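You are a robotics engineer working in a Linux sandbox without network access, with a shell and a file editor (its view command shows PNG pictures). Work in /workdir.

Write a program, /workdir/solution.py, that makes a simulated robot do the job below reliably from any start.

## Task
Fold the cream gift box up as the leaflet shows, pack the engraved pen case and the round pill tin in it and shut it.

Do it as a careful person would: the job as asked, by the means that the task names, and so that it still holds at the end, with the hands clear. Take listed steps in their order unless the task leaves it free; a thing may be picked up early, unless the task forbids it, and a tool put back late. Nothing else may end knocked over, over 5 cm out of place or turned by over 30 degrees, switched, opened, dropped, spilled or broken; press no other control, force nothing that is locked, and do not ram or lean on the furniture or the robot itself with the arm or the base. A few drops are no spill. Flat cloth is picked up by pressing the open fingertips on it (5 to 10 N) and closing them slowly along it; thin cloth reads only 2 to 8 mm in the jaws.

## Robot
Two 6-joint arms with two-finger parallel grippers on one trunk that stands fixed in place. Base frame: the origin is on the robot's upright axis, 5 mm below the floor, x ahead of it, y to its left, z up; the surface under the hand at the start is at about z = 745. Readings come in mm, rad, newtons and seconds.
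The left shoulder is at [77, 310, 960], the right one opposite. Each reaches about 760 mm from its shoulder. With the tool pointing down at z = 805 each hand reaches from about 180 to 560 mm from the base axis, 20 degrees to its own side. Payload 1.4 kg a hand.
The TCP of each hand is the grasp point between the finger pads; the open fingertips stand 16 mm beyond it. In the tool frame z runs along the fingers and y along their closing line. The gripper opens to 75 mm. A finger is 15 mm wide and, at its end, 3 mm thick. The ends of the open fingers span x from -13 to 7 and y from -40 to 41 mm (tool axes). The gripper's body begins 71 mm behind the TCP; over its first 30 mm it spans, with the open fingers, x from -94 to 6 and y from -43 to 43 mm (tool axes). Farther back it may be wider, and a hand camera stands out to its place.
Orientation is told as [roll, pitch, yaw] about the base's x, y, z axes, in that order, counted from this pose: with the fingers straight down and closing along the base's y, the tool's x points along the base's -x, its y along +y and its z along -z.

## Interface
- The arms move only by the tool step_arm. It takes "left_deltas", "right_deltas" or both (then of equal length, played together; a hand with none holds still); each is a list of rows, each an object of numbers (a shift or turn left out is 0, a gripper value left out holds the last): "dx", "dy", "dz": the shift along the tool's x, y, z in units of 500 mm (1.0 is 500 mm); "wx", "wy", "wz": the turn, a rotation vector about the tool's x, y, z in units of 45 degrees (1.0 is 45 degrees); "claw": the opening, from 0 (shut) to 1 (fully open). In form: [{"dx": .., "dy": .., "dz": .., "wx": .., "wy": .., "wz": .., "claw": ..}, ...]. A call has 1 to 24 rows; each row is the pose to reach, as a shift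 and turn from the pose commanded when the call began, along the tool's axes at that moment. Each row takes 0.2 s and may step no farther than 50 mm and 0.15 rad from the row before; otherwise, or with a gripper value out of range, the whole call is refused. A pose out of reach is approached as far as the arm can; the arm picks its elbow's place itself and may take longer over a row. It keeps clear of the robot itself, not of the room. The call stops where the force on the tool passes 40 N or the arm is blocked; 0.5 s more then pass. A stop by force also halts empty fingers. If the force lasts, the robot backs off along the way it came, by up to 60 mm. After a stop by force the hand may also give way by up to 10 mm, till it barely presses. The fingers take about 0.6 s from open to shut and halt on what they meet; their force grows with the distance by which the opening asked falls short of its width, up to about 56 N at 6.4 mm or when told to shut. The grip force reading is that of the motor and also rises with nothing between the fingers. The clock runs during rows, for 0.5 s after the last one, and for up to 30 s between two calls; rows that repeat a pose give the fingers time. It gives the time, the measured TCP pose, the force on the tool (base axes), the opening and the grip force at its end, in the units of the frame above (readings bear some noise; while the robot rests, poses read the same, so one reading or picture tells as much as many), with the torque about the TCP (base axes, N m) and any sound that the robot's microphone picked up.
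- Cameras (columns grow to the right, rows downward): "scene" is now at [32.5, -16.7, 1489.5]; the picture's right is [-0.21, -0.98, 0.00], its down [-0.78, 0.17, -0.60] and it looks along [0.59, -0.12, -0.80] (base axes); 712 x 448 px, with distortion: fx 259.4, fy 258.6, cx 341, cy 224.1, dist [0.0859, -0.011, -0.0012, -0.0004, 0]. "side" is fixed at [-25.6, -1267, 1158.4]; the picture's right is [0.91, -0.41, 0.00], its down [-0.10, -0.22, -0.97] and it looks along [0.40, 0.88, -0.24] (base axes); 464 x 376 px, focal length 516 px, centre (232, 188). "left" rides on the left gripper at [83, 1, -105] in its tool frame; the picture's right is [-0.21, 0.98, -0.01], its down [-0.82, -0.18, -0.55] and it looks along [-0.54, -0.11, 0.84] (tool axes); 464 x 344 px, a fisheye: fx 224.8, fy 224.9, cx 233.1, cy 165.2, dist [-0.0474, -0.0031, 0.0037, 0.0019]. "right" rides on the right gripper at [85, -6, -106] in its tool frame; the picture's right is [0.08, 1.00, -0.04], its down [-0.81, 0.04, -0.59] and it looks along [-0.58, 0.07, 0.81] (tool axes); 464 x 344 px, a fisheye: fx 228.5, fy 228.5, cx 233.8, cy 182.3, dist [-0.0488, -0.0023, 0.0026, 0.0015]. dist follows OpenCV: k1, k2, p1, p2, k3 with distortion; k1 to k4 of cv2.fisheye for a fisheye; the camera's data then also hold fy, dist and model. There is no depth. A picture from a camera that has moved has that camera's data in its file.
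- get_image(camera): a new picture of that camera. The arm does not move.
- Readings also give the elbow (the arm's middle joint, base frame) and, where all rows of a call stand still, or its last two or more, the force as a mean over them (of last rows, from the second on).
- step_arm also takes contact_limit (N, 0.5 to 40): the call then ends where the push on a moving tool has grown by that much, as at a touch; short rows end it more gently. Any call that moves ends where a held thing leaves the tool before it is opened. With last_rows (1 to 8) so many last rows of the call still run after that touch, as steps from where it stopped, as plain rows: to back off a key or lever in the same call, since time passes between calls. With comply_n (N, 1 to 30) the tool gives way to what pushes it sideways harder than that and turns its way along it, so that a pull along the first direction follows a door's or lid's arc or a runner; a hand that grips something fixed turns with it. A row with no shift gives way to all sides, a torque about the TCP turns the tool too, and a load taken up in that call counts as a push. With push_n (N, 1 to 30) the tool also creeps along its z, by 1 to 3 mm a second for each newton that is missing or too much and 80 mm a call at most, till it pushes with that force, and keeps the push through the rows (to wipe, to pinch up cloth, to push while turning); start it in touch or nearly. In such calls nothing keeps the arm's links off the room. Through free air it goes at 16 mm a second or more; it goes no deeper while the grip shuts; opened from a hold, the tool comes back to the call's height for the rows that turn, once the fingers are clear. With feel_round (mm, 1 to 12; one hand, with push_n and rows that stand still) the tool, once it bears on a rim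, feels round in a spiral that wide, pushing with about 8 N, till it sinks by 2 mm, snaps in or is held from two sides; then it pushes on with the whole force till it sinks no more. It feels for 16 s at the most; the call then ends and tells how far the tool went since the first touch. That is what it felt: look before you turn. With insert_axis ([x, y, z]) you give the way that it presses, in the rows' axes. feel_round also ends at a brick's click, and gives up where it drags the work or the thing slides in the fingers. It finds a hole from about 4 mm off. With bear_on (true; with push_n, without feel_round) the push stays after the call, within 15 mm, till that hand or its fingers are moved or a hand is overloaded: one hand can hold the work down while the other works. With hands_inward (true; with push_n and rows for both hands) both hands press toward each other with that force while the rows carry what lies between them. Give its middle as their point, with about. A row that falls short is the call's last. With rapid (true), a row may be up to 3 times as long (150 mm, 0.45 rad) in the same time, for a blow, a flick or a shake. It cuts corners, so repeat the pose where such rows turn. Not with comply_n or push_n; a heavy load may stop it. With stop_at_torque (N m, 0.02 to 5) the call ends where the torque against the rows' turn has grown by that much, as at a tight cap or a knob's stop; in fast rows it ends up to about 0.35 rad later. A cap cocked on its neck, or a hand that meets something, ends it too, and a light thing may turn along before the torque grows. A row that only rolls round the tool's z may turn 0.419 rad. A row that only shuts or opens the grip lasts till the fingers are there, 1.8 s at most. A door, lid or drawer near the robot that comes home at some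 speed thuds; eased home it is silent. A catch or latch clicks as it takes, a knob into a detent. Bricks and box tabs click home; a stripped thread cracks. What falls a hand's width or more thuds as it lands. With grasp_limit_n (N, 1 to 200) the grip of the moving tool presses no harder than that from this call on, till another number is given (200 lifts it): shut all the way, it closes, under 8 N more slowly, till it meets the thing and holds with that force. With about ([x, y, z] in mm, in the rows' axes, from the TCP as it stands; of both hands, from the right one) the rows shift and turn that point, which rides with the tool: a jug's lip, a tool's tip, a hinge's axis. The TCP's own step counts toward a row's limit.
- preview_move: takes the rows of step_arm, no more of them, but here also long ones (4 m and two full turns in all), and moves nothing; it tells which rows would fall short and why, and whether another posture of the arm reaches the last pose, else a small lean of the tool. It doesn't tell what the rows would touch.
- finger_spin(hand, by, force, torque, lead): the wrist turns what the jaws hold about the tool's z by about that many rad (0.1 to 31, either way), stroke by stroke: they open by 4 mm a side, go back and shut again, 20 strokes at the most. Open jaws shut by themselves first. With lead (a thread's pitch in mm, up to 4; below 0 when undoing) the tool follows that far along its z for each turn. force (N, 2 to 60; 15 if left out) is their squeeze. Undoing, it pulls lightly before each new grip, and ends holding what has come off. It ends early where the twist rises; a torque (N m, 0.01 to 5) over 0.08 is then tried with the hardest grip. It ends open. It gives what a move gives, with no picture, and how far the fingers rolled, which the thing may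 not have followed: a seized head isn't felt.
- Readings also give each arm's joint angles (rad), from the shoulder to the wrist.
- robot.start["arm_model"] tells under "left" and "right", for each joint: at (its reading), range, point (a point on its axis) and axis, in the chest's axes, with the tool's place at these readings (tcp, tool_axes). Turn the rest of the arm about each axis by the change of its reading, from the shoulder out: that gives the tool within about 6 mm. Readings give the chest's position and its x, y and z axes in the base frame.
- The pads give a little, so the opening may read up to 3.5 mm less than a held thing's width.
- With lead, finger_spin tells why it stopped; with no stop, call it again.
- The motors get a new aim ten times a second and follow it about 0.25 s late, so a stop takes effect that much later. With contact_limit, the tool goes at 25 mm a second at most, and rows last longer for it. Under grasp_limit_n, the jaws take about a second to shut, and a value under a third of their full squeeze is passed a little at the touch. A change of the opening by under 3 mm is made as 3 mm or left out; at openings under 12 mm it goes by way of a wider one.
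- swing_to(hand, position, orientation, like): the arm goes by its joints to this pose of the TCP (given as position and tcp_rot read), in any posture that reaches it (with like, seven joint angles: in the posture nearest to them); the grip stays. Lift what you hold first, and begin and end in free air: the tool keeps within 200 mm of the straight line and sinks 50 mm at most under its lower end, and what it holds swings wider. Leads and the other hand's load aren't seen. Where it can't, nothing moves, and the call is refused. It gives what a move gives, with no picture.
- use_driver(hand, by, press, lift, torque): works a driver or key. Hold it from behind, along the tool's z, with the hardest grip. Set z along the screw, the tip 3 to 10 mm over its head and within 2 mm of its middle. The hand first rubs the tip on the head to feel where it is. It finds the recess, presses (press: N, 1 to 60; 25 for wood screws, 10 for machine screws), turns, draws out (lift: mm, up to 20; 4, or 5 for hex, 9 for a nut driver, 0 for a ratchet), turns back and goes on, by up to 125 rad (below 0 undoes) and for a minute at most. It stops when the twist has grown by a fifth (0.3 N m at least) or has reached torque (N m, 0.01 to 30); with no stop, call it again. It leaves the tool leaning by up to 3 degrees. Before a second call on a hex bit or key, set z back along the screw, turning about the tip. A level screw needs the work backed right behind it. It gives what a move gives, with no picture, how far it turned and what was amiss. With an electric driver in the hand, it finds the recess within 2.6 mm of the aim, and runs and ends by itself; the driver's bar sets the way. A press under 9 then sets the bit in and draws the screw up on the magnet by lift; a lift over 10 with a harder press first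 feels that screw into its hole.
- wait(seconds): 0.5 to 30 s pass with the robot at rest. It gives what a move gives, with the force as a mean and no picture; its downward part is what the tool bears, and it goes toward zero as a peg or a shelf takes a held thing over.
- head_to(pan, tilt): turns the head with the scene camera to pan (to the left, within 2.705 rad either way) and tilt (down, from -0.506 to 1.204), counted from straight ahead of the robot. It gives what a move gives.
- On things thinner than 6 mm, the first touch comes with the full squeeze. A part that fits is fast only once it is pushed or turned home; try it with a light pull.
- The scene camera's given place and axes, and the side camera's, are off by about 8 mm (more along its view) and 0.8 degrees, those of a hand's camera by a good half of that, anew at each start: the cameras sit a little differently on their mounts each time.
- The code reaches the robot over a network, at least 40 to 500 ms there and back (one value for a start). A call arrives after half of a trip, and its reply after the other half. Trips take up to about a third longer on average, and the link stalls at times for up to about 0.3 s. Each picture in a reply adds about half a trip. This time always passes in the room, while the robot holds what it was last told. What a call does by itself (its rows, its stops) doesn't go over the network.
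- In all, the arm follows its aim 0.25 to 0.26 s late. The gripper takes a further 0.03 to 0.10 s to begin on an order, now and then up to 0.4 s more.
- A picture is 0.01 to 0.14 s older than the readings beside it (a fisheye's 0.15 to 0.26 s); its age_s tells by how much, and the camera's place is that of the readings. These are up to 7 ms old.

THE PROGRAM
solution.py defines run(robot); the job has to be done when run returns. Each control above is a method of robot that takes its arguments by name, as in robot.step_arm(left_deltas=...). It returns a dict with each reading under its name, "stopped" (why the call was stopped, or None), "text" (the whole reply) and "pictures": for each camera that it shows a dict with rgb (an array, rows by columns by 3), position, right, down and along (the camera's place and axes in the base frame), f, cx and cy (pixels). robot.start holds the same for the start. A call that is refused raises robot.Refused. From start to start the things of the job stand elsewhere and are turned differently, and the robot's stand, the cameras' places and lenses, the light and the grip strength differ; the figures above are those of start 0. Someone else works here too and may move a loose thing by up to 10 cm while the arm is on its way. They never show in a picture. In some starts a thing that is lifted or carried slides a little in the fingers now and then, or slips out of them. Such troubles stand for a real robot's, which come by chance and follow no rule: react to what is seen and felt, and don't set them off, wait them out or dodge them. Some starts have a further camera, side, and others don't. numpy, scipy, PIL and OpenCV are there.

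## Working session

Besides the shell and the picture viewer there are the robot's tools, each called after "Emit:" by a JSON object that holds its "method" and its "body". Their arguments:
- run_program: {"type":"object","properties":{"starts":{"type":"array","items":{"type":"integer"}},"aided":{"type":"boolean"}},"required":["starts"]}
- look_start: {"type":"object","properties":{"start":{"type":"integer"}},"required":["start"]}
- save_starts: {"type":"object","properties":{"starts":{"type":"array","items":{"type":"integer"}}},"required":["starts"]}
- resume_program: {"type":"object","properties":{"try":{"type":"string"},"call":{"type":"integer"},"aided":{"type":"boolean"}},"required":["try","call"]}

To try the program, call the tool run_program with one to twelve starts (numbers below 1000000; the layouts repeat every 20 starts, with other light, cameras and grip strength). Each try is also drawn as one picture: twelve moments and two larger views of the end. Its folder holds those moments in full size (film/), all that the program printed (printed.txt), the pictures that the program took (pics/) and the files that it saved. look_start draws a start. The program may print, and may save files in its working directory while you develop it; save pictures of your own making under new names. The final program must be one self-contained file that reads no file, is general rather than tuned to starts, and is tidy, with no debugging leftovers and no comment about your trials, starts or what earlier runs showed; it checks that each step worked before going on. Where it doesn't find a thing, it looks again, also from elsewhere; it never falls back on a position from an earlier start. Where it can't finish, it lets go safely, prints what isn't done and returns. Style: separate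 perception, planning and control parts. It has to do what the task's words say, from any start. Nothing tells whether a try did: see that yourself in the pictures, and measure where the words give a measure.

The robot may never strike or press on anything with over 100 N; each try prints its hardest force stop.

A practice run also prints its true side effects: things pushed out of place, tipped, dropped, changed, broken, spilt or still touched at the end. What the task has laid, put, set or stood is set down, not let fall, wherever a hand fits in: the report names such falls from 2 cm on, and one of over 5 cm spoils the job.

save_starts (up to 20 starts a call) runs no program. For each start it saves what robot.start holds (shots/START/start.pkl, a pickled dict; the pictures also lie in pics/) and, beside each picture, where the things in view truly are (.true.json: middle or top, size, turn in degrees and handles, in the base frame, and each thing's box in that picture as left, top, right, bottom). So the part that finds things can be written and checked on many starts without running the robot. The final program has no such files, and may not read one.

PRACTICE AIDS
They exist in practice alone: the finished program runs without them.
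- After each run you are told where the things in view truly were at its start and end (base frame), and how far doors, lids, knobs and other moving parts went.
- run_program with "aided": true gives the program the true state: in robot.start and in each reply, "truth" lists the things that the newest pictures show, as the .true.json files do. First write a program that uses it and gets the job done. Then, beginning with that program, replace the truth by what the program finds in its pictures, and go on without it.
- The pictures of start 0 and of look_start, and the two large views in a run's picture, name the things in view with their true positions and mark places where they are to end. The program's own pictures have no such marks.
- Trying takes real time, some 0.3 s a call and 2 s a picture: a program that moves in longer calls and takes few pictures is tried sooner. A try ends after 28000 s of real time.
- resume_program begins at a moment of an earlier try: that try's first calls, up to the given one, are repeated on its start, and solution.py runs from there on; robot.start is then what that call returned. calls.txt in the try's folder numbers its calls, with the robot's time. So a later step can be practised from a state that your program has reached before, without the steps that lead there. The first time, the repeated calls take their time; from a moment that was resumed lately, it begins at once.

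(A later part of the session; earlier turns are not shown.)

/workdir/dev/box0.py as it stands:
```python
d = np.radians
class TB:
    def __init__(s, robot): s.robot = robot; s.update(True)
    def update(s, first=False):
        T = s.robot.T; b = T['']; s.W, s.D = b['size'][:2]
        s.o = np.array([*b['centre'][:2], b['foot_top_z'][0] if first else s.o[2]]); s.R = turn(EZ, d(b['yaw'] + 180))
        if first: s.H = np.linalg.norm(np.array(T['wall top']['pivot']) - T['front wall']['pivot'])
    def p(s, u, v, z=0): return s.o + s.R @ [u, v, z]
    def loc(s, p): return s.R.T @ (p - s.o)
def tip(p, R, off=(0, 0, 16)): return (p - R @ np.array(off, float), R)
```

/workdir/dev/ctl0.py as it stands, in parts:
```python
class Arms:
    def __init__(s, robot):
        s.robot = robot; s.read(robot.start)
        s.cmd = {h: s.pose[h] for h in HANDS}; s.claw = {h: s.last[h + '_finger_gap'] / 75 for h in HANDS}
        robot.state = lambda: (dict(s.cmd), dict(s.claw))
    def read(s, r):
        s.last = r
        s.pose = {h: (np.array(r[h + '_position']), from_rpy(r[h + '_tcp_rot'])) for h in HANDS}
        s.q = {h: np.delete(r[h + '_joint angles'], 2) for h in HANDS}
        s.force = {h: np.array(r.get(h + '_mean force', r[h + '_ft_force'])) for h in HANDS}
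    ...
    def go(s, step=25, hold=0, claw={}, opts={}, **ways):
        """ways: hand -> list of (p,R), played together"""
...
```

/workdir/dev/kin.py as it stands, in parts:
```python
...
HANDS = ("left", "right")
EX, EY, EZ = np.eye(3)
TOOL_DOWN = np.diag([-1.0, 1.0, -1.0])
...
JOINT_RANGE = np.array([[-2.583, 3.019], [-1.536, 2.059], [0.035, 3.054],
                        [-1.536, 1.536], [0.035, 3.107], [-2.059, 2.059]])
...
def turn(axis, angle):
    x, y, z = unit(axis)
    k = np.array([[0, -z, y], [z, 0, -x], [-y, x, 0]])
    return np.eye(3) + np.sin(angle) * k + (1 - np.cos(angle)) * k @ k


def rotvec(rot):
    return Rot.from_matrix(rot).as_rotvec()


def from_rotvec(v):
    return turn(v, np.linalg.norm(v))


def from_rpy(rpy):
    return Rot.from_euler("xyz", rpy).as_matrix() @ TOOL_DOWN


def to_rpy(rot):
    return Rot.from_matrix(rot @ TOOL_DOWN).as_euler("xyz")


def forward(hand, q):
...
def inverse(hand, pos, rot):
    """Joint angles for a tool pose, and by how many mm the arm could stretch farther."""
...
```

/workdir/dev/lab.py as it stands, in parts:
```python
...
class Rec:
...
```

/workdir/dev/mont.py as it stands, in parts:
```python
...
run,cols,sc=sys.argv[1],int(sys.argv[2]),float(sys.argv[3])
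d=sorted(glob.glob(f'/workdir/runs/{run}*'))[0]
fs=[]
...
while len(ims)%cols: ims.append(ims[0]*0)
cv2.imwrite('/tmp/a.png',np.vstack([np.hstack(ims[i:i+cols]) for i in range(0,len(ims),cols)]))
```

Emit:
{"method": "run_program", "body": {"starts": [2], "aided": true}}

```text
start 2: the program crashed; ended at 0 s after 0 calls; force stops 0; side effects: none; picture: runs/005_start2/film.png
truly, at the start (base frame, mm): cream gift box middle [381.0, 112.0, 740.0], turned -168.0 degrees; engraved pen case middle [459.0, -290.0, 749.0], turned 173.0 degrees; cream gift box inside top [381.0, 110.0, 742.0], turned -168.0 degrees; round pill tin middle [393.0, 386.0, 748.0], turned 4.0 degrees; cream gift box wall top middle [354.0, 241.0, 740.0], turned to -0.0 degrees (shut 90.0, open 0.0); cream gift box front wall middle [360.0, 215.0, 740.0], turned to -0.0 degrees (shut 90.0, open 0.0); cream gift box inner wall middle [349.0, 267.0, 740.0], turned to 0.0 degrees (shut 90.0, open 0.0); cream gift box left front ear middle [478.0, 242.0, 740.0], turned to -0.0 degrees (shut 90.0, open 0.0); cream gift box right front ear middle [240.0, 193.0, 740.0], turned to -0.0 degrees (shut 90.0, open 0.0); cream gift box left side middle [500.0, 136.0, 740.0], turned to 0.0 degrees (shut 90.0, open 0.0); cream gift box right side middle [262.0, 88.0, 740.0], turned to 0.0 degrees (shut 90.0, open 0.0); cream gift box back wall middle [402.0, 9.0, 740.0], turned to -0.0 degrees (shut 90.0, open 0.0); cream gift box left back ear middle [521.0, 34.0, 740.0], turned to 0.0 degrees (shut 90.0, open 0.0); cream gift box right back ear middle [283.0, -15.0, 740.0], turned to 0.0 degrees (shut 90.0, open 0.0); cream gift box lid flap middle [441.0, -182.0, 740.0],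 turned to 0.0 degrees (shut 90.0, open 0.0); cream gift box lid middle [422.0, -89.0, 740.0], turned to 0.0 degrees (shut 90.0, open 0.0)
truly, at the end (base frame, mm): cream gift box middle [381.0, 112.0, 740.0], turned -168.0 degrees; engraved pen case middle [459.0, -290.0, 749.0], turned 173.0 degrees; cream gift box inside top [381.0, 110.0, 742.0], turned -168.0 degrees; round pill tin middle [393.0, 386.0, 748.0], turned 4.0 degrees; cream gift box wall top middle [354.0, 241.0, 740.0], turned to -0.0 degrees (shut 90.0, open 0.0); cream gift box front wall middle [360.0, 215.0, 740.0], turned to -0.0 degrees (shut 90.0, open 0.0); cream gift box inner wall middle [349.0, 267.0, 740.0], turned to 0.0 degrees (shut 90.0, open 0.0); cream gift box left front ear middle [478.0, 242.0, 740.0], turned to -0.0 degrees (shut 90.0, open 0.0); cream gift box right front ear middle [240.0, 193.0, 740.0], turned to -0.0 degrees (shut 90.0, open 0.0); cream gift box left side middle [500.0, 136.0, 740.0], turned to 0.0 degrees (shut 90.0, open 0.0); cream gift box right side middle [262.0, 88.0, 740.0], turned to 0.0 degrees (shut 90.0, open 0.0); cream gift box back wall middle [402.0, 9.0, 740.0], turned to -0.0 degrees (shut 90.0, open 0.0); cream gift box left back ear middle [521.0, 34.0, 740.0], turned to 0.0 degrees (shut 90.0, open 0.0); cream gift box right back ear middle [283.0, -15.0, 740.0], turned to 0.0 degrees (shut 90.0, open 0.0); cream gift box lid flap middle [441.0, -182.0, 740.0], turned to 0.0 degrees (shut 90.0, open 0.0); cream gift box lid middle [422.0, -89.0, 740.0], turned to 0.0 degrees (shut 90.0, open 0.0)
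truly, parts that move: cream gift box wall top turns from 90 (shut) to 0 (open) degrees: -0 at the start, -0 to -0 on the way, -0 at the end; cream gift box front wall turns from 90 (shut) to 0 (open) degrees: -0 at the start, -0 to -0 on the way, -0 at the end; cream gift box inner wall turns from 90 (shut) to 0 (open) degrees: 0 at the start, 0 to 0 on the way, 0 at the end; cream gift box left front ear turns from 90 (shut) to 0 (open) degrees: -0 at the start, -0 to -0 on the way, -0 at the end; cream gift box right front ear turns from 90 (shut) to 0 (open) degrees: -0 at the start, -0 to -0 on the way, -0 at the end; cream gift box left side turns from 90 (shut) to 0 (open) degrees: 0 at the start, 0 to 0 on the way, 0 at the end; cream gift box right side turns from 90 (shut) to 0 (open) degrees: 0 at the start, 0 to 0 on the way, 0 at the end; cream gift box back wall turns from 90 (shut) to 0 (open) degrees: -0 at the start, -0 to -0 on the way, -0 at the end
Traceback (most recent call last):
  File "solution.py", line 145, in run
    robot = Rec(robot); A = Arms(robot); B = TB(robot); W, D, H = B.W, B.D, B.H
                                             ~~^^^^^^^
  File "solution.py", line 136, in __init__
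    def __init__(s, robot): s.robot = robot; s.update(True)
                                             ~~~~~~~~^^^^^^
  File "solution.py", line 140, in update
    if first: s.H = np.linalg.norm(np.array(T['wall top']['pivot']) - T['front wall']['pivot'])
                                            ~^^^^^^^^^^^^
KeyError: 'wall top'
```

```bash
cd /workdir; head -18 $(ls -d runs/* | tail -1)/printed.txt
```

```text
Traceback (most recent call last):
  File "solution.py", line 145, in run
    robot = Rec(robot); A = Arms(robot); B = TB(robot); W, D, H = B.W, B.D, B.H
                                             ~~^^^^^^^
  File "solution.py", line 136, in __init__
    def __init__(s, robot): s.robot = robot; s.update(True)
                                             ~~~~~~~~^^^^^^
  File "solution.py", line 140, in update
    if first: s.H = np.linalg.norm(np.array(T['wall top']['pivot']) - T['front wall']['pivot'])
                                            ~^^^^^^^^^^^^
KeyError: 'wall top'
```

```bash
cd /workdir; sed -i "s/T\['wall top'\]/T['top']/; s/T\['front wall'\]/T['front']/" dev/box0.py
cat >> dev/lab.py <<'E'
import builtins
def print(*a):
    with open('out.txt', 'a') as f: builtins.print(*a, file=f)
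E
cat > dev/last <<'E'
#!/bin/bash
ls -d /workdir/runs/* | sort -V | tail -${1:-1}
E
chmod +x dev/last
cat dev/kin.py dev/lab.py dev/ctl0.py dev/box0.py dev/e2.py > solution.py
```

```text
(no output)
```

Emit:
{"method": "run_program", "body": {"starts": [2], "aided": true}}

```text
start 2: the program ran to its end; ended at 87 s after 31 calls; force stops 0; side effects: gift box lid is still touched; picture: runs/006_start2/film.png
truly, at the start (base frame, mm): cream gift box middle [381.0, 112.0, 740.0], turned -168.0 degrees; engraved pen case middle [459.0, -290.0, 749.0], turned 173.0 degrees; cream gift box inside top [381.0, 110.0, 742.0], turned -168.0 degrees; round pill tin middle [393.0, 386.0, 748.0], turned 4.0 degrees; cream gift box wall top middle [354.0, 241.0, 740.0], turned to -0.0 degrees (shut 90.0, open 0.0); cream gift box front wall middle [360.0, 215.0, 740.0], turned to -0.0 degrees (shut 90.0, open 0.0); cream gift box inner wall middle [349.0, 267.0, 740.0], turned to 0.0 degrees (shut 90.0, open 0.0); cream gift box left front ear middle [478.0, 242.0, 740.0], turned to -0.0 degrees (shut 90.0, open 0.0); cream gift box right front ear middle [240.0, 193.0, 740.0], turned to -0.0 degrees (shut 90.0, open 0.0); cream gift box left side middle [500.0, 136.0, 740.0], turned to 0.0 degrees (shut 90.0, open 0.0); cream gift box right side middle [262.0, 88.0, 740.0], turned to 0.0 degrees (shut 90.0, open 0.0); cream gift box back wall middle [402.0, 9.0, 740.0], turned to -0.0 degrees (shut 90.0, open 0.0); cream gift box left back ear middle [521.0, 34.0, 740.0], turned to 0.0 degrees (shut 90.0, open 0.0); cream gift box right back ear middle [283.0, -15.0, 740.0], turned to 0.0 degrees (shut 90.0, open 0.0); cream gift box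 lid flap middle [441.0, -182.0, 740.0], turned to 0.0 degrees (shut 90.0, open 0.0); cream gift box lid middle [422.0, -89.0, 740.0], turned to 0.0 degrees (shut 90.0, open 0.0)
truly, at the end (base frame, mm): cream gift box middle [381.0, 110.0, 740.0], turned -168.0 degrees; engraved pen case middle [459.0, -290.0, 749.0], turned 173.0 degrees; cream gift box inside top [382.0, 109.0, 742.0], turned -168.0 degrees; round pill tin middle [393.0, 386.0, 748.0], turned 4.0 degrees; cream gift box lid middle [422.0, -90.0, 740.0], turned to 0.0 degrees (shut 90.0, open 0.0); cream gift box lid flap middle [441.0, -184.0, 740.0], turned to 0.0 degrees (shut 90.0, open 0.0); cream gift box back wall middle [402.0, 7.0, 740.0], turned to -0.0 degrees (shut 90.0, open 0.0); cream gift box left lid wing middle [532.0, -71.0, 740.0], turned to 0.0 degrees (shut 90.0, open 0.0); cream gift box right lid wing middle [314.0, -116.0, 740.0], turned to 0.0 degrees (shut 90.0, open 0.0); cream gift box left back ear middle [521.0, 32.0, 740.0], turned to -0.0 degrees (shut 90.0, open 0.0); cream gift box right back ear middle [283.0, -16.0, 740.0], turned to -0.0 degrees (shut 90.0, open 0.0); cream gift box left side middle [501.0, 135.0, 740.0], turned to -0.0 degrees (shut 90.0, open 0.0); cream gift box right side middle [262.0, 86.0, 740.0], turned to -0.0 degrees (shut 90.0, open 0.0); cream gift box leaflet middle [735.0, -84.0, 871.0], turned -84.0 degrees; cream gift box front wall middle [360.0, 213.0, 740.0], turned to -0.0 degrees (shut 90.0, open 0.0); cream gift box left front ear middle [479.0, 240.0, 740.0], turned to 0.0 degrees (shut 90.0, open 0.0)
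truly, parts that move: cream gift box wall top turns from 90 (shut) to 0 (open) degrees: -0 at the start, -0 to -0 on the way, -0 at the end; cream gift box front wall turns from 90 (shut) to 0 (open) degrees: -0 at the start, -0 to -0 on the way, -0 at the end; cream gift box inner wall turns from 90 (shut) to 0 (open) degrees: 0 at the start, 0 to 0 on the way, 0 at the end; cream gift box left front ear turns from 90 (shut) to 0 (open) degrees: -0 at the start, -0 to -0 on the way, 0 at the end; cream gift box right front ear turns from 90 (shut) to 0 (open) degrees: -0 at the start, -0 to -0 on the way, -0 at the end; cream gift box left side turns from 90 (shut) to 0 (open) degrees: 0 at the start, 0 to 0 on the way, -0 at the end; cream gift box right side turns from 90 (shut) to 0 (open) degrees: 0 at the start, 0 to 0 on the way, -0 at the end; cream gift box back wall turns from 90 (shut) to 0 (open) degrees: -0 at the start, -0 to -0 on the way, -0 at the end
```

```bash
cd /workdir; cat $(bash dev/last)/out.txt
```

```text
 #2 box [381.0, 112.0, 740.0] -168.0 t0  | l at [   2.1 -209.    45.8] e [1.9 2.5 5.8] F [0.  0.7 0.3] | r at [  -2.9 -343.    44.3] e [-2.9 -3.2  4.3] F [-6.3  0.1  0.5]
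15 #3 box [381.0, 112.0, 740.0] -168.0 t0  | l at [   3.7 -213.2   24.2] e [ 3.5 -1.5  9.1] F [ 0.1 -0.5  2. ] | r at [   2.3 -344.1   20.2] e [ 2.1 -4.3  5.2] F [-0.3 -0.4  1.6]
8 #4 box [381.0, 112.0, 740.0] -168.0 t0  | l at [   3.5 -213.1   16.6] e [ 3.3 -1.4  8.5] F [0.  0.1 2.1] | r at [   3.  -344.3   13.2] e [ 2.7 -4.5  5.2] F [ 0.3 -0.8  1.5]
3 #5 box [381.0, 112.0, 740.0] -168.0 t0  | l at [   3.8 -213.3   12. ] e [ 3.6 -1.6  8.9] F [ 0.6 -0.6  1.8] | r at [   3.  -344.1    9.1] e [ 2.8 -4.3  6.1] F [-1.1 -0.5  1.9]
-2 #6 box [381.0, 112.0, 740.0] -168.0 t0  | l at [   3.3 -213.2    8.2] e [ 3.1 -1.6 10.1] F [-0.8  1.1  1.8] | r at [   3.4 -343.5    3.9] e [ 3.1 -3.7  5.9] F [-1.2  0.1  1.9]
-7 #7 box [381.0, 112.0, 740.0] -168.0 t0  | l at [   4.  -213.6    8.1] e [ 3.8 -1.9 15. ] F [-1.2  1.1  3.7] | r at [   3.  -343.4   -1.5] e [ 2.7 -3.6  5.5] F [-0.5 -0.1  1.3]
press #8 box [381.0, 111.0, 740.0] -168.0 t0  | l at [   3.4 -214.1    7. ] e [ 3.2 -2.4 21.9] F [-3.2  5.   6.7] | r at [   3.  -343.3   -1.5] e [ 2.8 -3.5  5.5] F [-0.2 -0.1  1.1]
('in', -10) #9 box [381.0, 111.0, 740.0] -168.0 t0  | l at [   3.4 -214.2    7.2] e [ 3.2 -2.4 22. ] F [-2.9  4.2  6.2] | r at [   2.9 -338.9   -1.9] e [ 2.7 -9.1  1.8] F [ 4.9 -3.5  0.2]
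('in', -5) #10 box [381.0, 111.0, 740.0] -168.0 t0  | l at [   3.4 -214.3    7.2] e [ 3.2 -2.5 22. ] F [-2.5  3.8  5.9] | r at [   3.1 -337.3   -2. ] e [  2.8 -12.5   1.7] F [ 4.8 -4.8  1.9]
('in', 0) #11 box [381.0, 111.0, 740.0] -168.0 t0  | l at [   3.4 -214.3    7.2] e [ 3.2 -2.5 22. ] F [-2.3  4.   6. ] | r at [   2.8 -332.2   -1.8] e [  2.5 -12.3   1.9] F [ 4.5 -4.5  1.1]
('in', 5) #12 box [381.0, 111.0, 740.0] -168.0 t0  | l at [   3.4 -214.4    7.2] e [ 3.2 -2.6 22. ] F [-2.4  4.   5.7] | r at [   3.2 -326.9   -1.5] e [  3.  -12.    2.2] F [ 4.7 -3.9  1.1]
('arc', 8) #14 box [381.0, 111.0, 740.0] -168.0 t0  | l at [   3.4 -214.4    7.2] e [ 3.2 -2.6 22. ] F [-2.6  4.3  5.9] | r at [   0.4 -320.4   -1.5] e [ 0.4 -5.8 -4.4] F [ 5.4 -3.2 -1.5]
('arc', 16) #15 box [381.0, 111.0, 740.0] -168.0 t0  | l at [   3.4 -214.5    7.2] e [ 3.2 -2.7 22. ] F [-2.4  4.3  5.7] | r at [   0.3 -320.3   -1.1] e [ 0.3 -6.7 -8.5] F [ 4.  -2.7 -2.1]
('arc', 25) #16 box [381.0, 111.0, 740.0] -168.0 t0  | l at [   3.5 -214.5    7.2] e [ 3.3 -2.7 22. ] F [-2.6  4.   5.8] | r at [  -0.7 -316.7    3.9] e [-0.7 -4.9 -8.4] F [ 4.8 -1.3 -2.2]
('arc', 35) #17 box [381.0, 111.0, 740.0] -168.0 t0  | l at [   3.5 -214.5    7.2] e [ 3.3 -2.7 22. ] F [-2.7  4.3  5.8] | r at [  -0.3 -313.3   10.2] e [-0.3 -4.4 -7.1] F [ 3.9 -1.5 -2.3]
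('arc', 45) #18 box [381.0, 111.0, 740.0] -168.0 t0  | l at [   3.4 -214.6    7.2] e [ 3.3 -2.8 22. ] F [-3.   4.3  5.7] | r at [  -0.2 -310.2   14.8] e [-0.1 -5.1 -6.9] F [ 4.1 -1.2 -1.9]
('arc', 45) #20 box [381.0, 111.0, 740.0] -168.0 t0  | l at [   3.4 -214.6    7.2] e [ 3.3 -2.8 22. ] F [-2.7  4.   5.8] | r at [  -0.2 -310.2   14.8] e [-0.1 -5.1 -6.9] F [ 3.6 -1.2 -1.5]
back #21 box [381.0, 111.0, 740.0] -168.0 t0  | l at [   3.4 -214.6    7.2] e [ 3.3 -2.8 22. ] F [-2.5  3.9  5.9] | r at [   0.9 -315.8    6.6] e [ 0.8 -1.   5.4] F [-1.9  0.8  1.4]
('arc', 70) #22 box [381.0, 111.0, 740.0] -168.0 t0  | l at [   3.4 -214.7    7.2] e [ 3.2 -2.9 22. ] F [-2.4  4.1  5.6] | r at [  -1.9 -297.4   21.9] e [-1.8 -4.3 -7.5] F [ 5.4 -1.4 -1.9]
back #23 box [381.0, 111.0, 740.0] -168.0 t0  | l at [   3.4 -214.7    7.2] e [ 3.2 -2.9 22. ] F [-2.6  4.4  5.6] | r at [  -2.1 -314.7    5.1] e [-2.1  0.   3.9] F [-3.4  1.2  1. ]
('arc', 90) #24 box [381.0, 111.0, 740.0] -168.0 t0  | l at [   3.6 -214.8    7.4] e [ 3.4 -3.1 22.2] F [-2.6  3.9  5.2] | r at [  -2.3 -285.4   24.1] e [-2.1 -3.6 -7.3] F [ 3.9 -1.7 -1.7]
back #25 box [381.0, 111.0, 740.0] -168.0 t0  | l at [   3.6 -214.9    7.4] e [ 3.4 -3.1 22.2] F [-2.9  4.   5.6] | r at [  -2.8 -314.9    4.8] e [-2.7 -0.2  3.6] F [-4.9  1.5  1.5]
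('arc', 110) #26 box [381.0, 111.0, 740.0] -168.0 t0  | l at [   3.6 -215.     7.4] e [ 3.4 -3.2 22.2] F [-2.5  4.1  5.9] | r at [  -2.4 -274.9   22.6] e [-2.2 -4.5 -6.8] F [ 4.8 -1.3 -1.2]
back #27 box [381.0, 111.0, 740.0] -168.0 t0  | l at [   3.6 -215.2    7.4] e [ 3.5 -3.4 22.2] F [-2.4  4.2  5.6] | r at [  -1.7 -314.3    5.1] e [-1.7  0.3  3.8] F [-4.7  1.7  1.5]
('arc', 130) #28 box [381.0, 110.0, 740.0] -168.0 t0  | l at [   3.6 -215.2    7.4] e [ 3.5 -3.4 22.2] F [-2.2  4.1  5.8] | r at [  -1.7 -265.5   18.7] e [-1.6 -4.9 -4.9] F [ 3.8 -0.9 -1.1]
back #29 box [381.0, 110.0, 740.0] -168.0 t0  | l at [   3.6 -215.3    7.4] e [ 3.4 -3.5 22.2] F [-2.4  4.   5.1] | r at [  -2.5 -315.1    4.1] e [-2.5 -0.4  2.8] F [-5.2  1.4  1.4]
wait #30 box [381.0, 110.0, 740.0] -168.0 t0  | l at [   3.6 -215.3    7.4] e [ 3.4 -3.5 22.2] F [-2.4  4.   5.1] | r at [  -2.5 -315.1    4.1] e [-2.5 -0.4  2.8] F [-5.2  1.4  1.4]
```

```bash
cd /workdir; cat > dev/cam.py <<'E'
import cv2


class Camera:
    """A picture with its lens and its place: rot has the columns right, down, along."""

    def __init__(self, pic):
        self.rgb = np.asarray(pic["rgb"])
        self.pos = np.array(pic["position"], float)
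        u, _, vt = np.linalg.svd(np.column_stack([pic["right"], pic["down"], pic["along"]]))
        self.rot = u @ vt
        self.focal = np.array([pic["f"], pic.get("fy", pic["f"])], float)
        self.centre = np.array([pic["cx"], pic["cy"]], float) - 0.5
        self.dist = np.zeros(5) if pic.get("dist") is None else np.array(pic["dist"], float)
        self.fisheye = pic.get("model") == "fisheye"

    def pixels(self, local):
        k = self.dist
        if self.fisheye:
            r = np.maximum(np.hypot(local[..., 0], local[..., 1]), 1e-9)
            a = np.minimum(np.arctan2(r, local[..., 2]), 1.6)
            a2 = a * a
            bent = a * (1 + a2 * (k[0] + a2 * (k[1] + a2 * (k[2] + a2 * k[3]))))
            flat = local[..., :2] * (bent / r)[..., None]
        else:
            depth = np.maximum(local[..., 2], np.hypot(local[..., 0], local[..., 1]) / 2.2 + 1e-9)
            x, y = local[..., 0] / depth, local[..., 1] / depth
            r2 = x * x + y * y
            g = 1 + r2 * (k[0] + r2 * (k[1] + r2 * k[4]))
            flat = np.stack([x * g + 2 * k[2] * x * y + k[3] * (r2 + 2 * x * x),
                             y * g + k[2] * (r2 + 2 * y * y) + 2 * k[3] * x * y], -1)
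        return flat * self.focal + self.centre

    def project(self, points):
        return self.pixels((np.asarray(points, float) - self.pos) @ self.rot)

    def rays(self, pixels):
        flat = ((np.asarray(pixels, float).reshape(-1, 1, 2) - self.centre) / self.focal)
        if self.fisheye:
            flat = cv2.fisheye.undistortPoints(flat, np.eye(3), self.dist[:4])
        else:
            flat = cv2.undistortPoints(flat, np.eye(3), self.dist)
        local = np.column_stack([flat.reshape(-1, 2), np.ones(len(flat))])
        return (local / np.linalg.norm(local, axis=1)[:, None]) @ self.rot.T
E
cat > dev/off.py <<'E'
import pickle,glob,json,os,sys
for f in ('kin','cam'): exec(open(f'/workdir/dev/{f}.py').read())
np.set_printoptions(precision=1,suppress=True,linewidth=200)
def load(run):
    d=sorted(glob.glob(f'/workdir/runs/{run}*'))[0]; out=[]
    with open(d+'/log.pkl','rb') as f:
        while True:
            try: out.append(pickle.load(f))
            except EOFError: return out
def truth0(s):
    T={}
    for c in ['scene','left','right','side']:
        for t in json.load(open(f'/workdir/shots/{s}/pics/000_{c}.true.json'))['things']: T[t['name'].replace('cream gift box','').strip()]=t
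    return T
def boxpose(T):
    P=np.array([T[k][f] for k in ('lid flap','lid','back wall','front wall','wall top','inner wall') if k in T for f in ('centre','pivot')]+[T['']['centre']])
    v=np.linalg.svd(P-P.mean(0))[2][0]; y=np.radians(T['']['yaw']+180)
    if v@[-np.sin(y),np.cos(y),0]<0: v=-v
    return np.array([*T['']['centre'][:2],(sum(T['']['foot_top_z'])+T['']['centre'][2])/3-1.6]),np.arctan2(-v[0],v[1])
def ortho(c,o,yaw,ur,vr,sc,z=3.2):
    U,V=np.meshgrid(np.arange(ur[1],ur[0],-1/sc),np.arange(vr[1],vr[0],-1/sc),indexing='ij')
    P=np.stack([U,V,U*0+z],-1)@turn(EZ,yaw).T+o
    px=c.project(P).astype(np.float32)
    return cv2.remap(c.rgb[...,::-1].copy(),px[...,0],px[...,1],cv2.INTER_CUBIC)
E
cat > dev/e3.py <<'E'
def run(robot):
    robot = Rec(robot); A = Arms(robot); B = TB(robot); W, D, H = B.W, B.D, B.H
    rng = np.random.default_rng(1)
    park = {'left': (np.array([280., 480, 950]), TOOL_DOWN), 'right': (np.array([280., -480, 950]), TOOL_DOWN)}
    A.go(**park, step=45)
    robot.get_image(camera='scene'); robot.get_image(camera='side')
    for h, sg in (('left', 1), ('right', -1)):
        n = 0
        while n < 26:
            p = B.p(rng.uniform(-130, 130), rng.uniform(-150, 180) if sg > 0 else rng.uniform(-320, 60), rng.uniform(45, 130))
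            R = turn(EZ, -sg * rng.uniform(0.2, 1.2)) @ turn(EY, -rng.uniform(-0.2, .7)) @ turn(EX, rng.uniform(-.5, .5)) @ turn(EZ, rng.uniform(-1.8, 1.8)) @ TOOL_DOWN
            P = tip(p, R); q, m = inverse(h, *P)
            if m < 15 or (q < JOINT_RANGE[:, 0] + .1).any() or (q > JOINT_RANGE[:, 1] - .1).any() or (P[0] - R @ [44, 0, 166])[0] < 200: continue
            n += 1
            A.go(**{h: P}, claw={h: [1, 0, 0.4][n % 3]}, step=40, hold=2)
            robot.get_image(camera=h)
        A.go(**{h: park[h]}, step=45)
E
cat dev/kin.py dev/lab.py dev/ctl0.py dev/box0.py dev/e3.py > solution.py
```

```text
(no output)
```

Emit:
{"method": "run_program", "body": {"starts": [2,15], "aided": true}}

```text
start 2: the program crashed; ended at 1 s after 1 calls; force stops 0; side effects: none; picture: runs/007_start2/film.png
truly, at the start (base frame, mm): cream gift box middle [381.0, 112.0, 740.0], turned -168.0 degrees; engraved pen case middle [459.0, -290.0, 749.0], turned 173.0 degrees; cream gift box inside top [381.0, 110.0, 742.0], turned -168.0 degrees; round pill tin middle [393.0, 386.0, 748.0], turned 4.0 degrees; cream gift box wall top middle [354.0, 241.0, 740.0], turned to -0.0 degrees (shut 90.0, open 0.0); cream gift box front wall middle [360.0, 215.0, 740.0], turned to -0.0 degrees (shut 90.0, open 0.0); cream gift box inner wall middle [349.0, 267.0, 740.0], turned to 0.0 degrees (shut 90.0, open 0.0); cream gift box left front ear middle [478.0, 242.0, 740.0], turned to -0.0 degrees (shut 90.0, open 0.0); cream gift box right front ear middle [240.0, 193.0, 740.0], turned to -0.0 degrees (shut 90.0, open 0.0); cream gift box left side middle [500.0, 136.0, 740.0], turned to 0.0 degrees (shut 90.0, open 0.0); cream gift box right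 side middle [262.0, 88.0, 740.0], turned to 0.0 degrees (shut 90.0, open 0.0); cream gift box back wall middle [402.0, 9.0, 740.0], turned to -0.0 degrees (shut 90.0, open 0.0); cream gift box left back ear middle [521.0, 34.0, 740.0], turned to 0.0 degrees (shut 90.0, open 0.0); cream gift box right back ear middle [283.0, -15.0, 740.0], turned to 0.0 degrees (shut 90.0, open 0.0); cream gift box lid flap middle [441.0, -182.0, 740.0], turned to 0.0 degrees (shut 90.0, open 0.0); cream gift box lid middle [422.0, -89.0, 740.0], turned to 0.0 degrees (shut 90.0, open 0.0)
truly, at the end (base frame, mm): cream gift box middle [381.0, 112.0, 740.0], turned -168.0 degrees; engraved pen case middle [459.0, -290.0, 749.0], turned 173.0 degrees; cream gift box inside top [381.0, 110.0, 742.0], turned -168.0 degrees; round pill tin middle [393.0, 386.0, 748.0], turned 4.0 degrees; cream gift box wall top middle [354.0, 241.0, 740.0], turned to -0.0 degrees (shut 90.0, open 0.0); cream gift box front wall middle [360.0, 215.0, 740.0], turned to -0.0 degrees (shut 90.0, open 0.0); cream gift box inner wall middle [349.0, 267.0, 740.0], turned to 0.0 degrees (shut 90.0, open 0.0); cream gift box left front ear middle [478.0, 242.0, 740.0], turned to -0.0 degrees (shut 90.0, open 0.0); cream gift box right front ear middle [240.0, 193.0, 740.0], turned to -0.0 degrees (shut 90.0, open 0.0); cream gift box left side middle [500.0, 136.0, 740.0], turned to 0.0 degrees (shut 90.0, open 0.0); cream gift box right side middle [262.0, 88.0, 740.0], turned to 0.0 degrees (shut 90.0, open 0.0); cream gift box back wall middle [402.0, 9.0, 740.0], turned to -0.0 degrees (shut 90.0, open 0.0); cream gift box left back ear middle [521.0, 34.0, 740.0], turned to 0.0 degrees (shut 90.0, open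 0.0); cream gift box right back ear middle [283.0, -15.0, 740.0], turned to 0.0 degrees (shut 90.0, open 0.0); cream gift box lid flap middle [441.0, -182.0, 740.0], turned to 0.0 degrees (shut 90.0, open 0.0); cream gift box lid middle [422.0, -89.0, 740.0], turned to 0.0 degrees (shut 90.0, open 0.0)
truly, parts that move: cream gift box wall top turns from 90 (shut) to 0 (open) degrees: -0 at the start, -0 to -0 on the way, -0 at the end; cream gift box front wall turns from 90 (shut) to 0 (open) degrees: -0 at the start, -0 to -0 on the way, -0 at the end; cream gift box inner wall turns from 90 (shut) to 0 (open) degrees: 0 at the start, 0 to 0 on the way, 0 at the end; cream gift box left front ear turns from 90 (shut) to 0 (open) degrees: -0 at the start, -0 to -0 on the way, -0 at the end; cream gift box right front ear turns from 90 (shut) to 0 (open) degrees: -0 at the start, -0 to -0 on the way, -0 at the end; cream gift box left side turns from 90 (shut) to 0 (open) degrees: 0 at the start, 0 to 0 on the way, 0 at the end; cream gift box right side turns from 90 (shut) to 0 (open) degrees: 0 at the start, 0 to 0 on the way, 0 at the end; cream gift box back wall turns from 90 (shut) to 0 (open) degrees: -0 at the start, -0 to -0 on the way, -0 at the end
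Traceback (most recent call last):
  File "solution.py", line 151, in run
    A.go(**park, step=45)
    ~~~~^^^^^^^^^^^^^^^^^
  File "solution.py", line 129, in go
    r = s.robot.step_arm(**kw, **opts); s.read(r)
  File "solution.py", line 84, in f
    r = getattr(s.r, name)(**kw); s.n += 1; s.note(name, kw, r); return r
Refused: 1.0013333333333332 is not a number from 0 to 1

start 15: the program crashed; ended at 0 s after 0 calls; force stops 0; side effects: none; picture: runs/007_start15/film.png
truly, at the start (base frame, mm): cream gift box middle [444.0, -12.0, 742.0], turned 165.0 degrees; engraved pen case middle [352.0, -460.0, 750.0], turned 52.0 degrees; cream gift box inside top [444.0, -14.0, 743.0], turned 165.0 degrees; round pill tin middle [488.0, 357.0, 750.0], turned 110.0 degrees; cream gift box lid flap middle [355.0, -349.0, 742.0], turned to 0.0 degrees (shut 90.0, open 0.0); cream gift box lid middle [384.0, -241.0, 742.0], turned to 0.0 degrees (shut 90.0, open 0.0); cream gift box left lid wing middle [498.0, -275.0, 742.0], turned to 0.0 degrees (shut 90.0, open 0.0); cream gift box right lid wing middle [268.0, -214.0, 742.0], turned to 0.0 degrees (shut 90.0, open 0.0); cream gift box right front ear middle [351.0, 140.0, 742.0], turned to -0.0 degrees (shut 90.0, open 0.0); cream gift box inner wall middle [490.0, 160.0, 742.0], turned to 0.0 degrees (shut 90.0, open 0.0); cream gift box wall top middle [483.0, 133.0, 742.0], turned to -0.0 degrees (shut 90.0, open 0.0)
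truly, at the end (base frame, mm): cream gift box middle [444.0, -12.0, 742.0], turned 165.0 degrees; engraved pen case middle [352.0, -460.0, 750.0], turned 52.0 degrees; cream gift box inside top [444.0, -14.0, 743.0], turned 165.0 degrees; round pill tin middle [488.0, 357.0, 750.0], turned 110.0 degrees; cream gift box lid flap middle [355.0, -349.0, 742.0], turned to 0.0 degrees (shut 90.0, open 0.0); cream gift box lid middle [384.0, -241.0, 742.0], turned to 0.0 degrees (shut 90.0, open 0.0); cream gift box left lid wing middle [498.0, -275.0, 742.0], turned to 0.0 degrees (shut 90.0, open 0.0); cream gift box right lid wing middle [268.0, -214.0, 742.0], turned to 0.0 degrees (shut 90.0, open 0.0); cream gift box right front ear middle [351.0, 140.0, 742.0], turned to -0.0 degrees (shut 90.0, open 0.0); cream gift box inner wall middle [490.0, 160.0, 742.0], turned to 0.0 degrees (shut 90.0, open 0.0); cream gift box wall top middle [483.0, 133.0, 742.0], turned to -0.0 degrees (shut 90.0, open 0.0)
truly, parts that move: cream gift box lid flap turns from 90 (shut) to 0 (open) degrees: 0 at the start, 0 to 0 on the way, 0 at the end; cream gift box lid turns from 90 (shut) to 0 (open) degrees: 0 at the start, 0 to 0 on the way, 0 at the end; cream gift box left lid wing turns from 90 (shut) to 0 (open) degrees: 0 at the start, 0 to 0 on the way, 0 at the end; cream gift box right lid wing turns from 90 (shut) to 0 (open) degrees: 0 at the start, 0 to 0 on the way, 0 at the end; cream gift box right front ear turns from 90 (shut) to 0 (open) degrees: -0 at the start, -0 to -0 on the way, -0 at the end; cream gift box inner wall turns from 90 (shut) to 0 (open) degrees: 0 at the start, 0 to 0 on the way, 0 at the end; cream gift box wall top turns from 90 (shut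) to 0 (open) degrees: -0 at the start, -0 to -0 on the way, -0 at the end
Traceback (most recent call last):
  File "solution.py", line 148, in run
    robot = Rec(robot); A = Arms(robot); B = TB(robot); W, D, H = B.W, B.D, B.H
                                             ~~^^^^^^^
  File "solution.py", line 139, in __init__
    def __init__(s, robot): s.robot = robot; s.update(True)
                                             ~~~~~~~~^^^^^^
  File "solution.py", line 143, in update
    if first: s.H = np.linalg.norm(np.array(T['top']['pivot']) - T['front']['pivot'])
                                                                 ~^^^^^^^^^
KeyError: 'front'
```

```bash
cd /workdir; python3 - <<'E'
exec(open('dev/off.py').read())
L=load('007');o,yaw=boxpose(truth0(2))
cams=[Camera(p) for n,name,kw,r,st in L[1:] for p in r['pictures'].values()]
ims=[ortho(c,o,yaw,(-190,190),(-360,220),0.55) for c in cams]
for i,im in enumerate(ims): cv2.putText(im,str(i),(3,14),0,0.5,(0,255,255),1)
ims=ims[:12]+ims[28:40]
cv2.imwrite('/tmp/a.png',np.vstack([np.hstack(ims[i:i+6]) for i in range(0,24,6)]))
E
```

```text
Traceback (most recent call last):
  File "<stdin>", line 7, in <module>
    return _nx.concatenate(arrs, 1, dtype=dtype, casting=casting)
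           ~~~~~~~~~~~~~~~^^^^^^^^^^^^^^^^^^^^^^^^^^^^^^^^^^^^^^^
ValueError: need at least one array to concatenate
```

View /tmp/a.png

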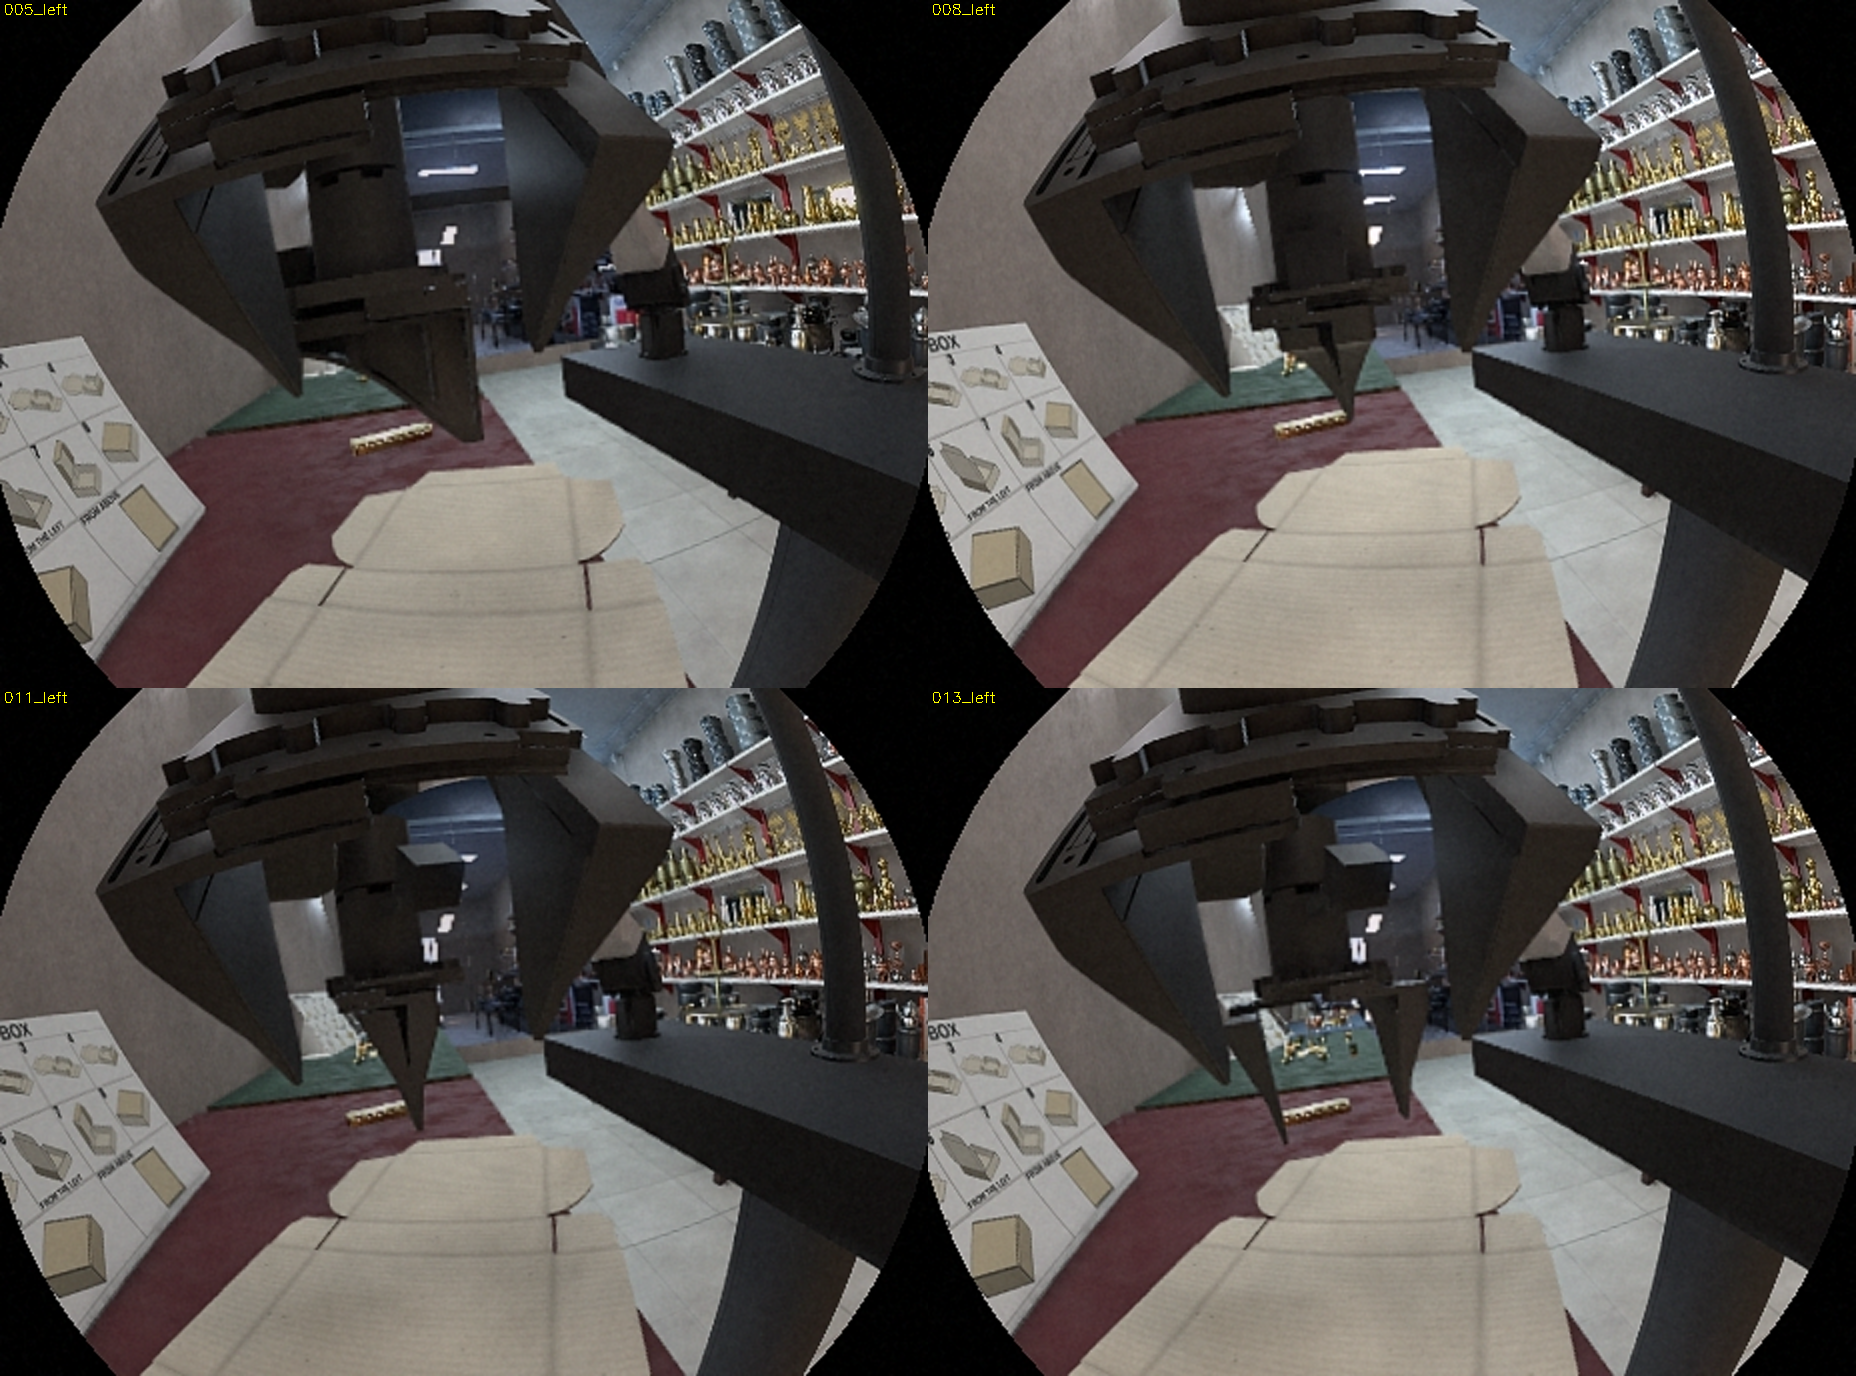

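```bash
cd /workdir; sed -i "s|s.claw = {h: s.last\[h + '_finger_gap'\] / 75 for|s.claw = {h: float(np.clip(s.last[h + '_finger_gap'] / 75, 0, 1)) for|" dev/ctl0.py
sed -i "s|if first: s.H = .*|if first: s.H = np.linalg.norm(np.array(T['top']['pivot']) - b['centre']) - s.D / 2|" dev/box0.py
cat > dev/dry.py <<'E'
"""Kinematic stand-in for the robot: catches crashes and unreachable rows."""
import sys,os,runpy
exec(open('/workdir/dev/off.py').read())
class Dry:
    class Refused(Exception): pass
    def __init__(s,n):
        s.start=pickle.load(open(f'/workdir/shots/{n}/start.pkl','rb')); s.start['truth']=list(truth0(n).values())
        s.cmd={h:(np.array(s.start[h+'_position']),from_rpy(s.start[h+'_tcp_rot'])) for h in HANDS}; s.gap={h:75 for h in HANDS}; s.n=0; s.t=0
    def reply(s):
        r=dict(s.start,pictures={},time=s.t); s.n+=1
        for h in HANDS:
            r[h+'_position']=list(s.cmd[h][0]); r[h+'_tcp_rot']=list(to_rpy(s.cmd[h][1])); r[h+'_joint angles']=list(np.insert(inverse(h,*s.cmd[h])[0],2,0)); r[h+'_finger_gap']=s.gap[h]
        return r
    def step_arm(s,**kw):
        for h in HANDS:
            rows=kw.get(h+'_deltas')
            if not rows: continue
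            assert 1<=len(rows)<=24; p0,R0=s.cmd[h]; bad=None; n=len(rows)
            for w in rows:
                p=p0+R0@[w.get(k,0)*500 for k in('dx','dy','dz')]; R=R0@from_rotvec(np.array([w.get(k,0) for k in('wx','wy','wz')])*np.pi/4)
                assert np.linalg.norm(p-s.cmd[h][0])<=50 and np.linalg.norm(rotvec(R.T@s.cmd[h][1]))<=.15
                if 'claw' in w: assert 0<=w['claw']<=1; s.gap[h]=75*w['claw']
                s.cmd[h]=(p,R); q,m=inverse(h,p,R)
                if m<3 or (q<JOINT_RANGE[:,0]).any() or (q>JOINT_RANGE[:,1]).any(): bad=(np.round(q,2).tolist(),round(m))
            if bad: print('UNREACHABLE call',s.n+1,h,bad)
        s.t+=n*.2+.7
        return s.reply()
    def swing_to(s,hand,position,orientation): s.cmd[hand]=(np.array(position),from_rpy(orientation)); return s.reply()
    def get_image(s,camera): s.n+=1; return dict(stopped=None,truth=s.start['truth'],pictures={camera:s.start['pictures'][camera]})
    def wait(s,seconds): return s.reply()
    def head_to(s,pan,tilt): return s.reply()
os.makedirs('/tmp/dry',exist_ok=True); os.chdir('/tmp/dry')
if os.path.exists('out.txt'): os.remove('out.txt')
r=Dry(int(sys.argv[1])); runpy.run_path('/workdir/solution.py')['run'](r); print('dry ok',r.n,'calls',round(r.t),'s')
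E
cat dev/kin.py dev/lab.py dev/ctl0.py dev/box0.py dev/e3.py > solution.py; python3 dev/dry.py 2; python3 dev/dry.py 15
```

```text
UNREACHABLE call 18 left ([0.13, 0.23, 2.24, 0.45, 1.68, 2.15], 237)
UNREACHABLE call 73 right ([0.69, 0.39, 2.0, 0.77, 1.85, -2.2], 187)
dry ok 111 calls 189 s
UNREACHABLE call 16 left ([0.44, 0.73, 1.48, 0.67, 1.83, 2.08], 96)
UNREACHABLE call 62 right ([0.59, 0.02, 2.45, 0.64, 1.81, -2.06], 283)
UNREACHABLE call 84 right ([0.51, 0.41, 2.08, 0.38, 1.47, -2.15], 203)
dry ok 111 calls 188 s
```

```bash
cd /workdir; cat >> dev/ctl0.py <<'E'
def via(h, P0, P1, n=4):
    q0, q1 = inverse(h, *P0)[0], inverse(h, *P1)[0]
    return [(P0[0] + (P1[0] - P0[0]) * k / n, forward(h, q0 + (q1 - q0) * k / n)[1]) for k in range(1, n)] + [P1]
E
sed -i "s/A.go(\*\*{h: P}, claw/A.go(**{h: via(h, A.cmd[h], P)}, claw/; s/A.go(\*\*{h: park\[h\]}/A.go(**{h: via(h, A.cmd[h], park[h])}/" dev/e3.py
cat dev/kin.py dev/lab.py dev/ctl0.py dev/box0.py dev/e3.py > solution.py; python3 dev/dry.py 2; python3 dev/dry.py 15
```

```text
dry ok 113 calls 205 s
dry ok 114 calls 208 s
```

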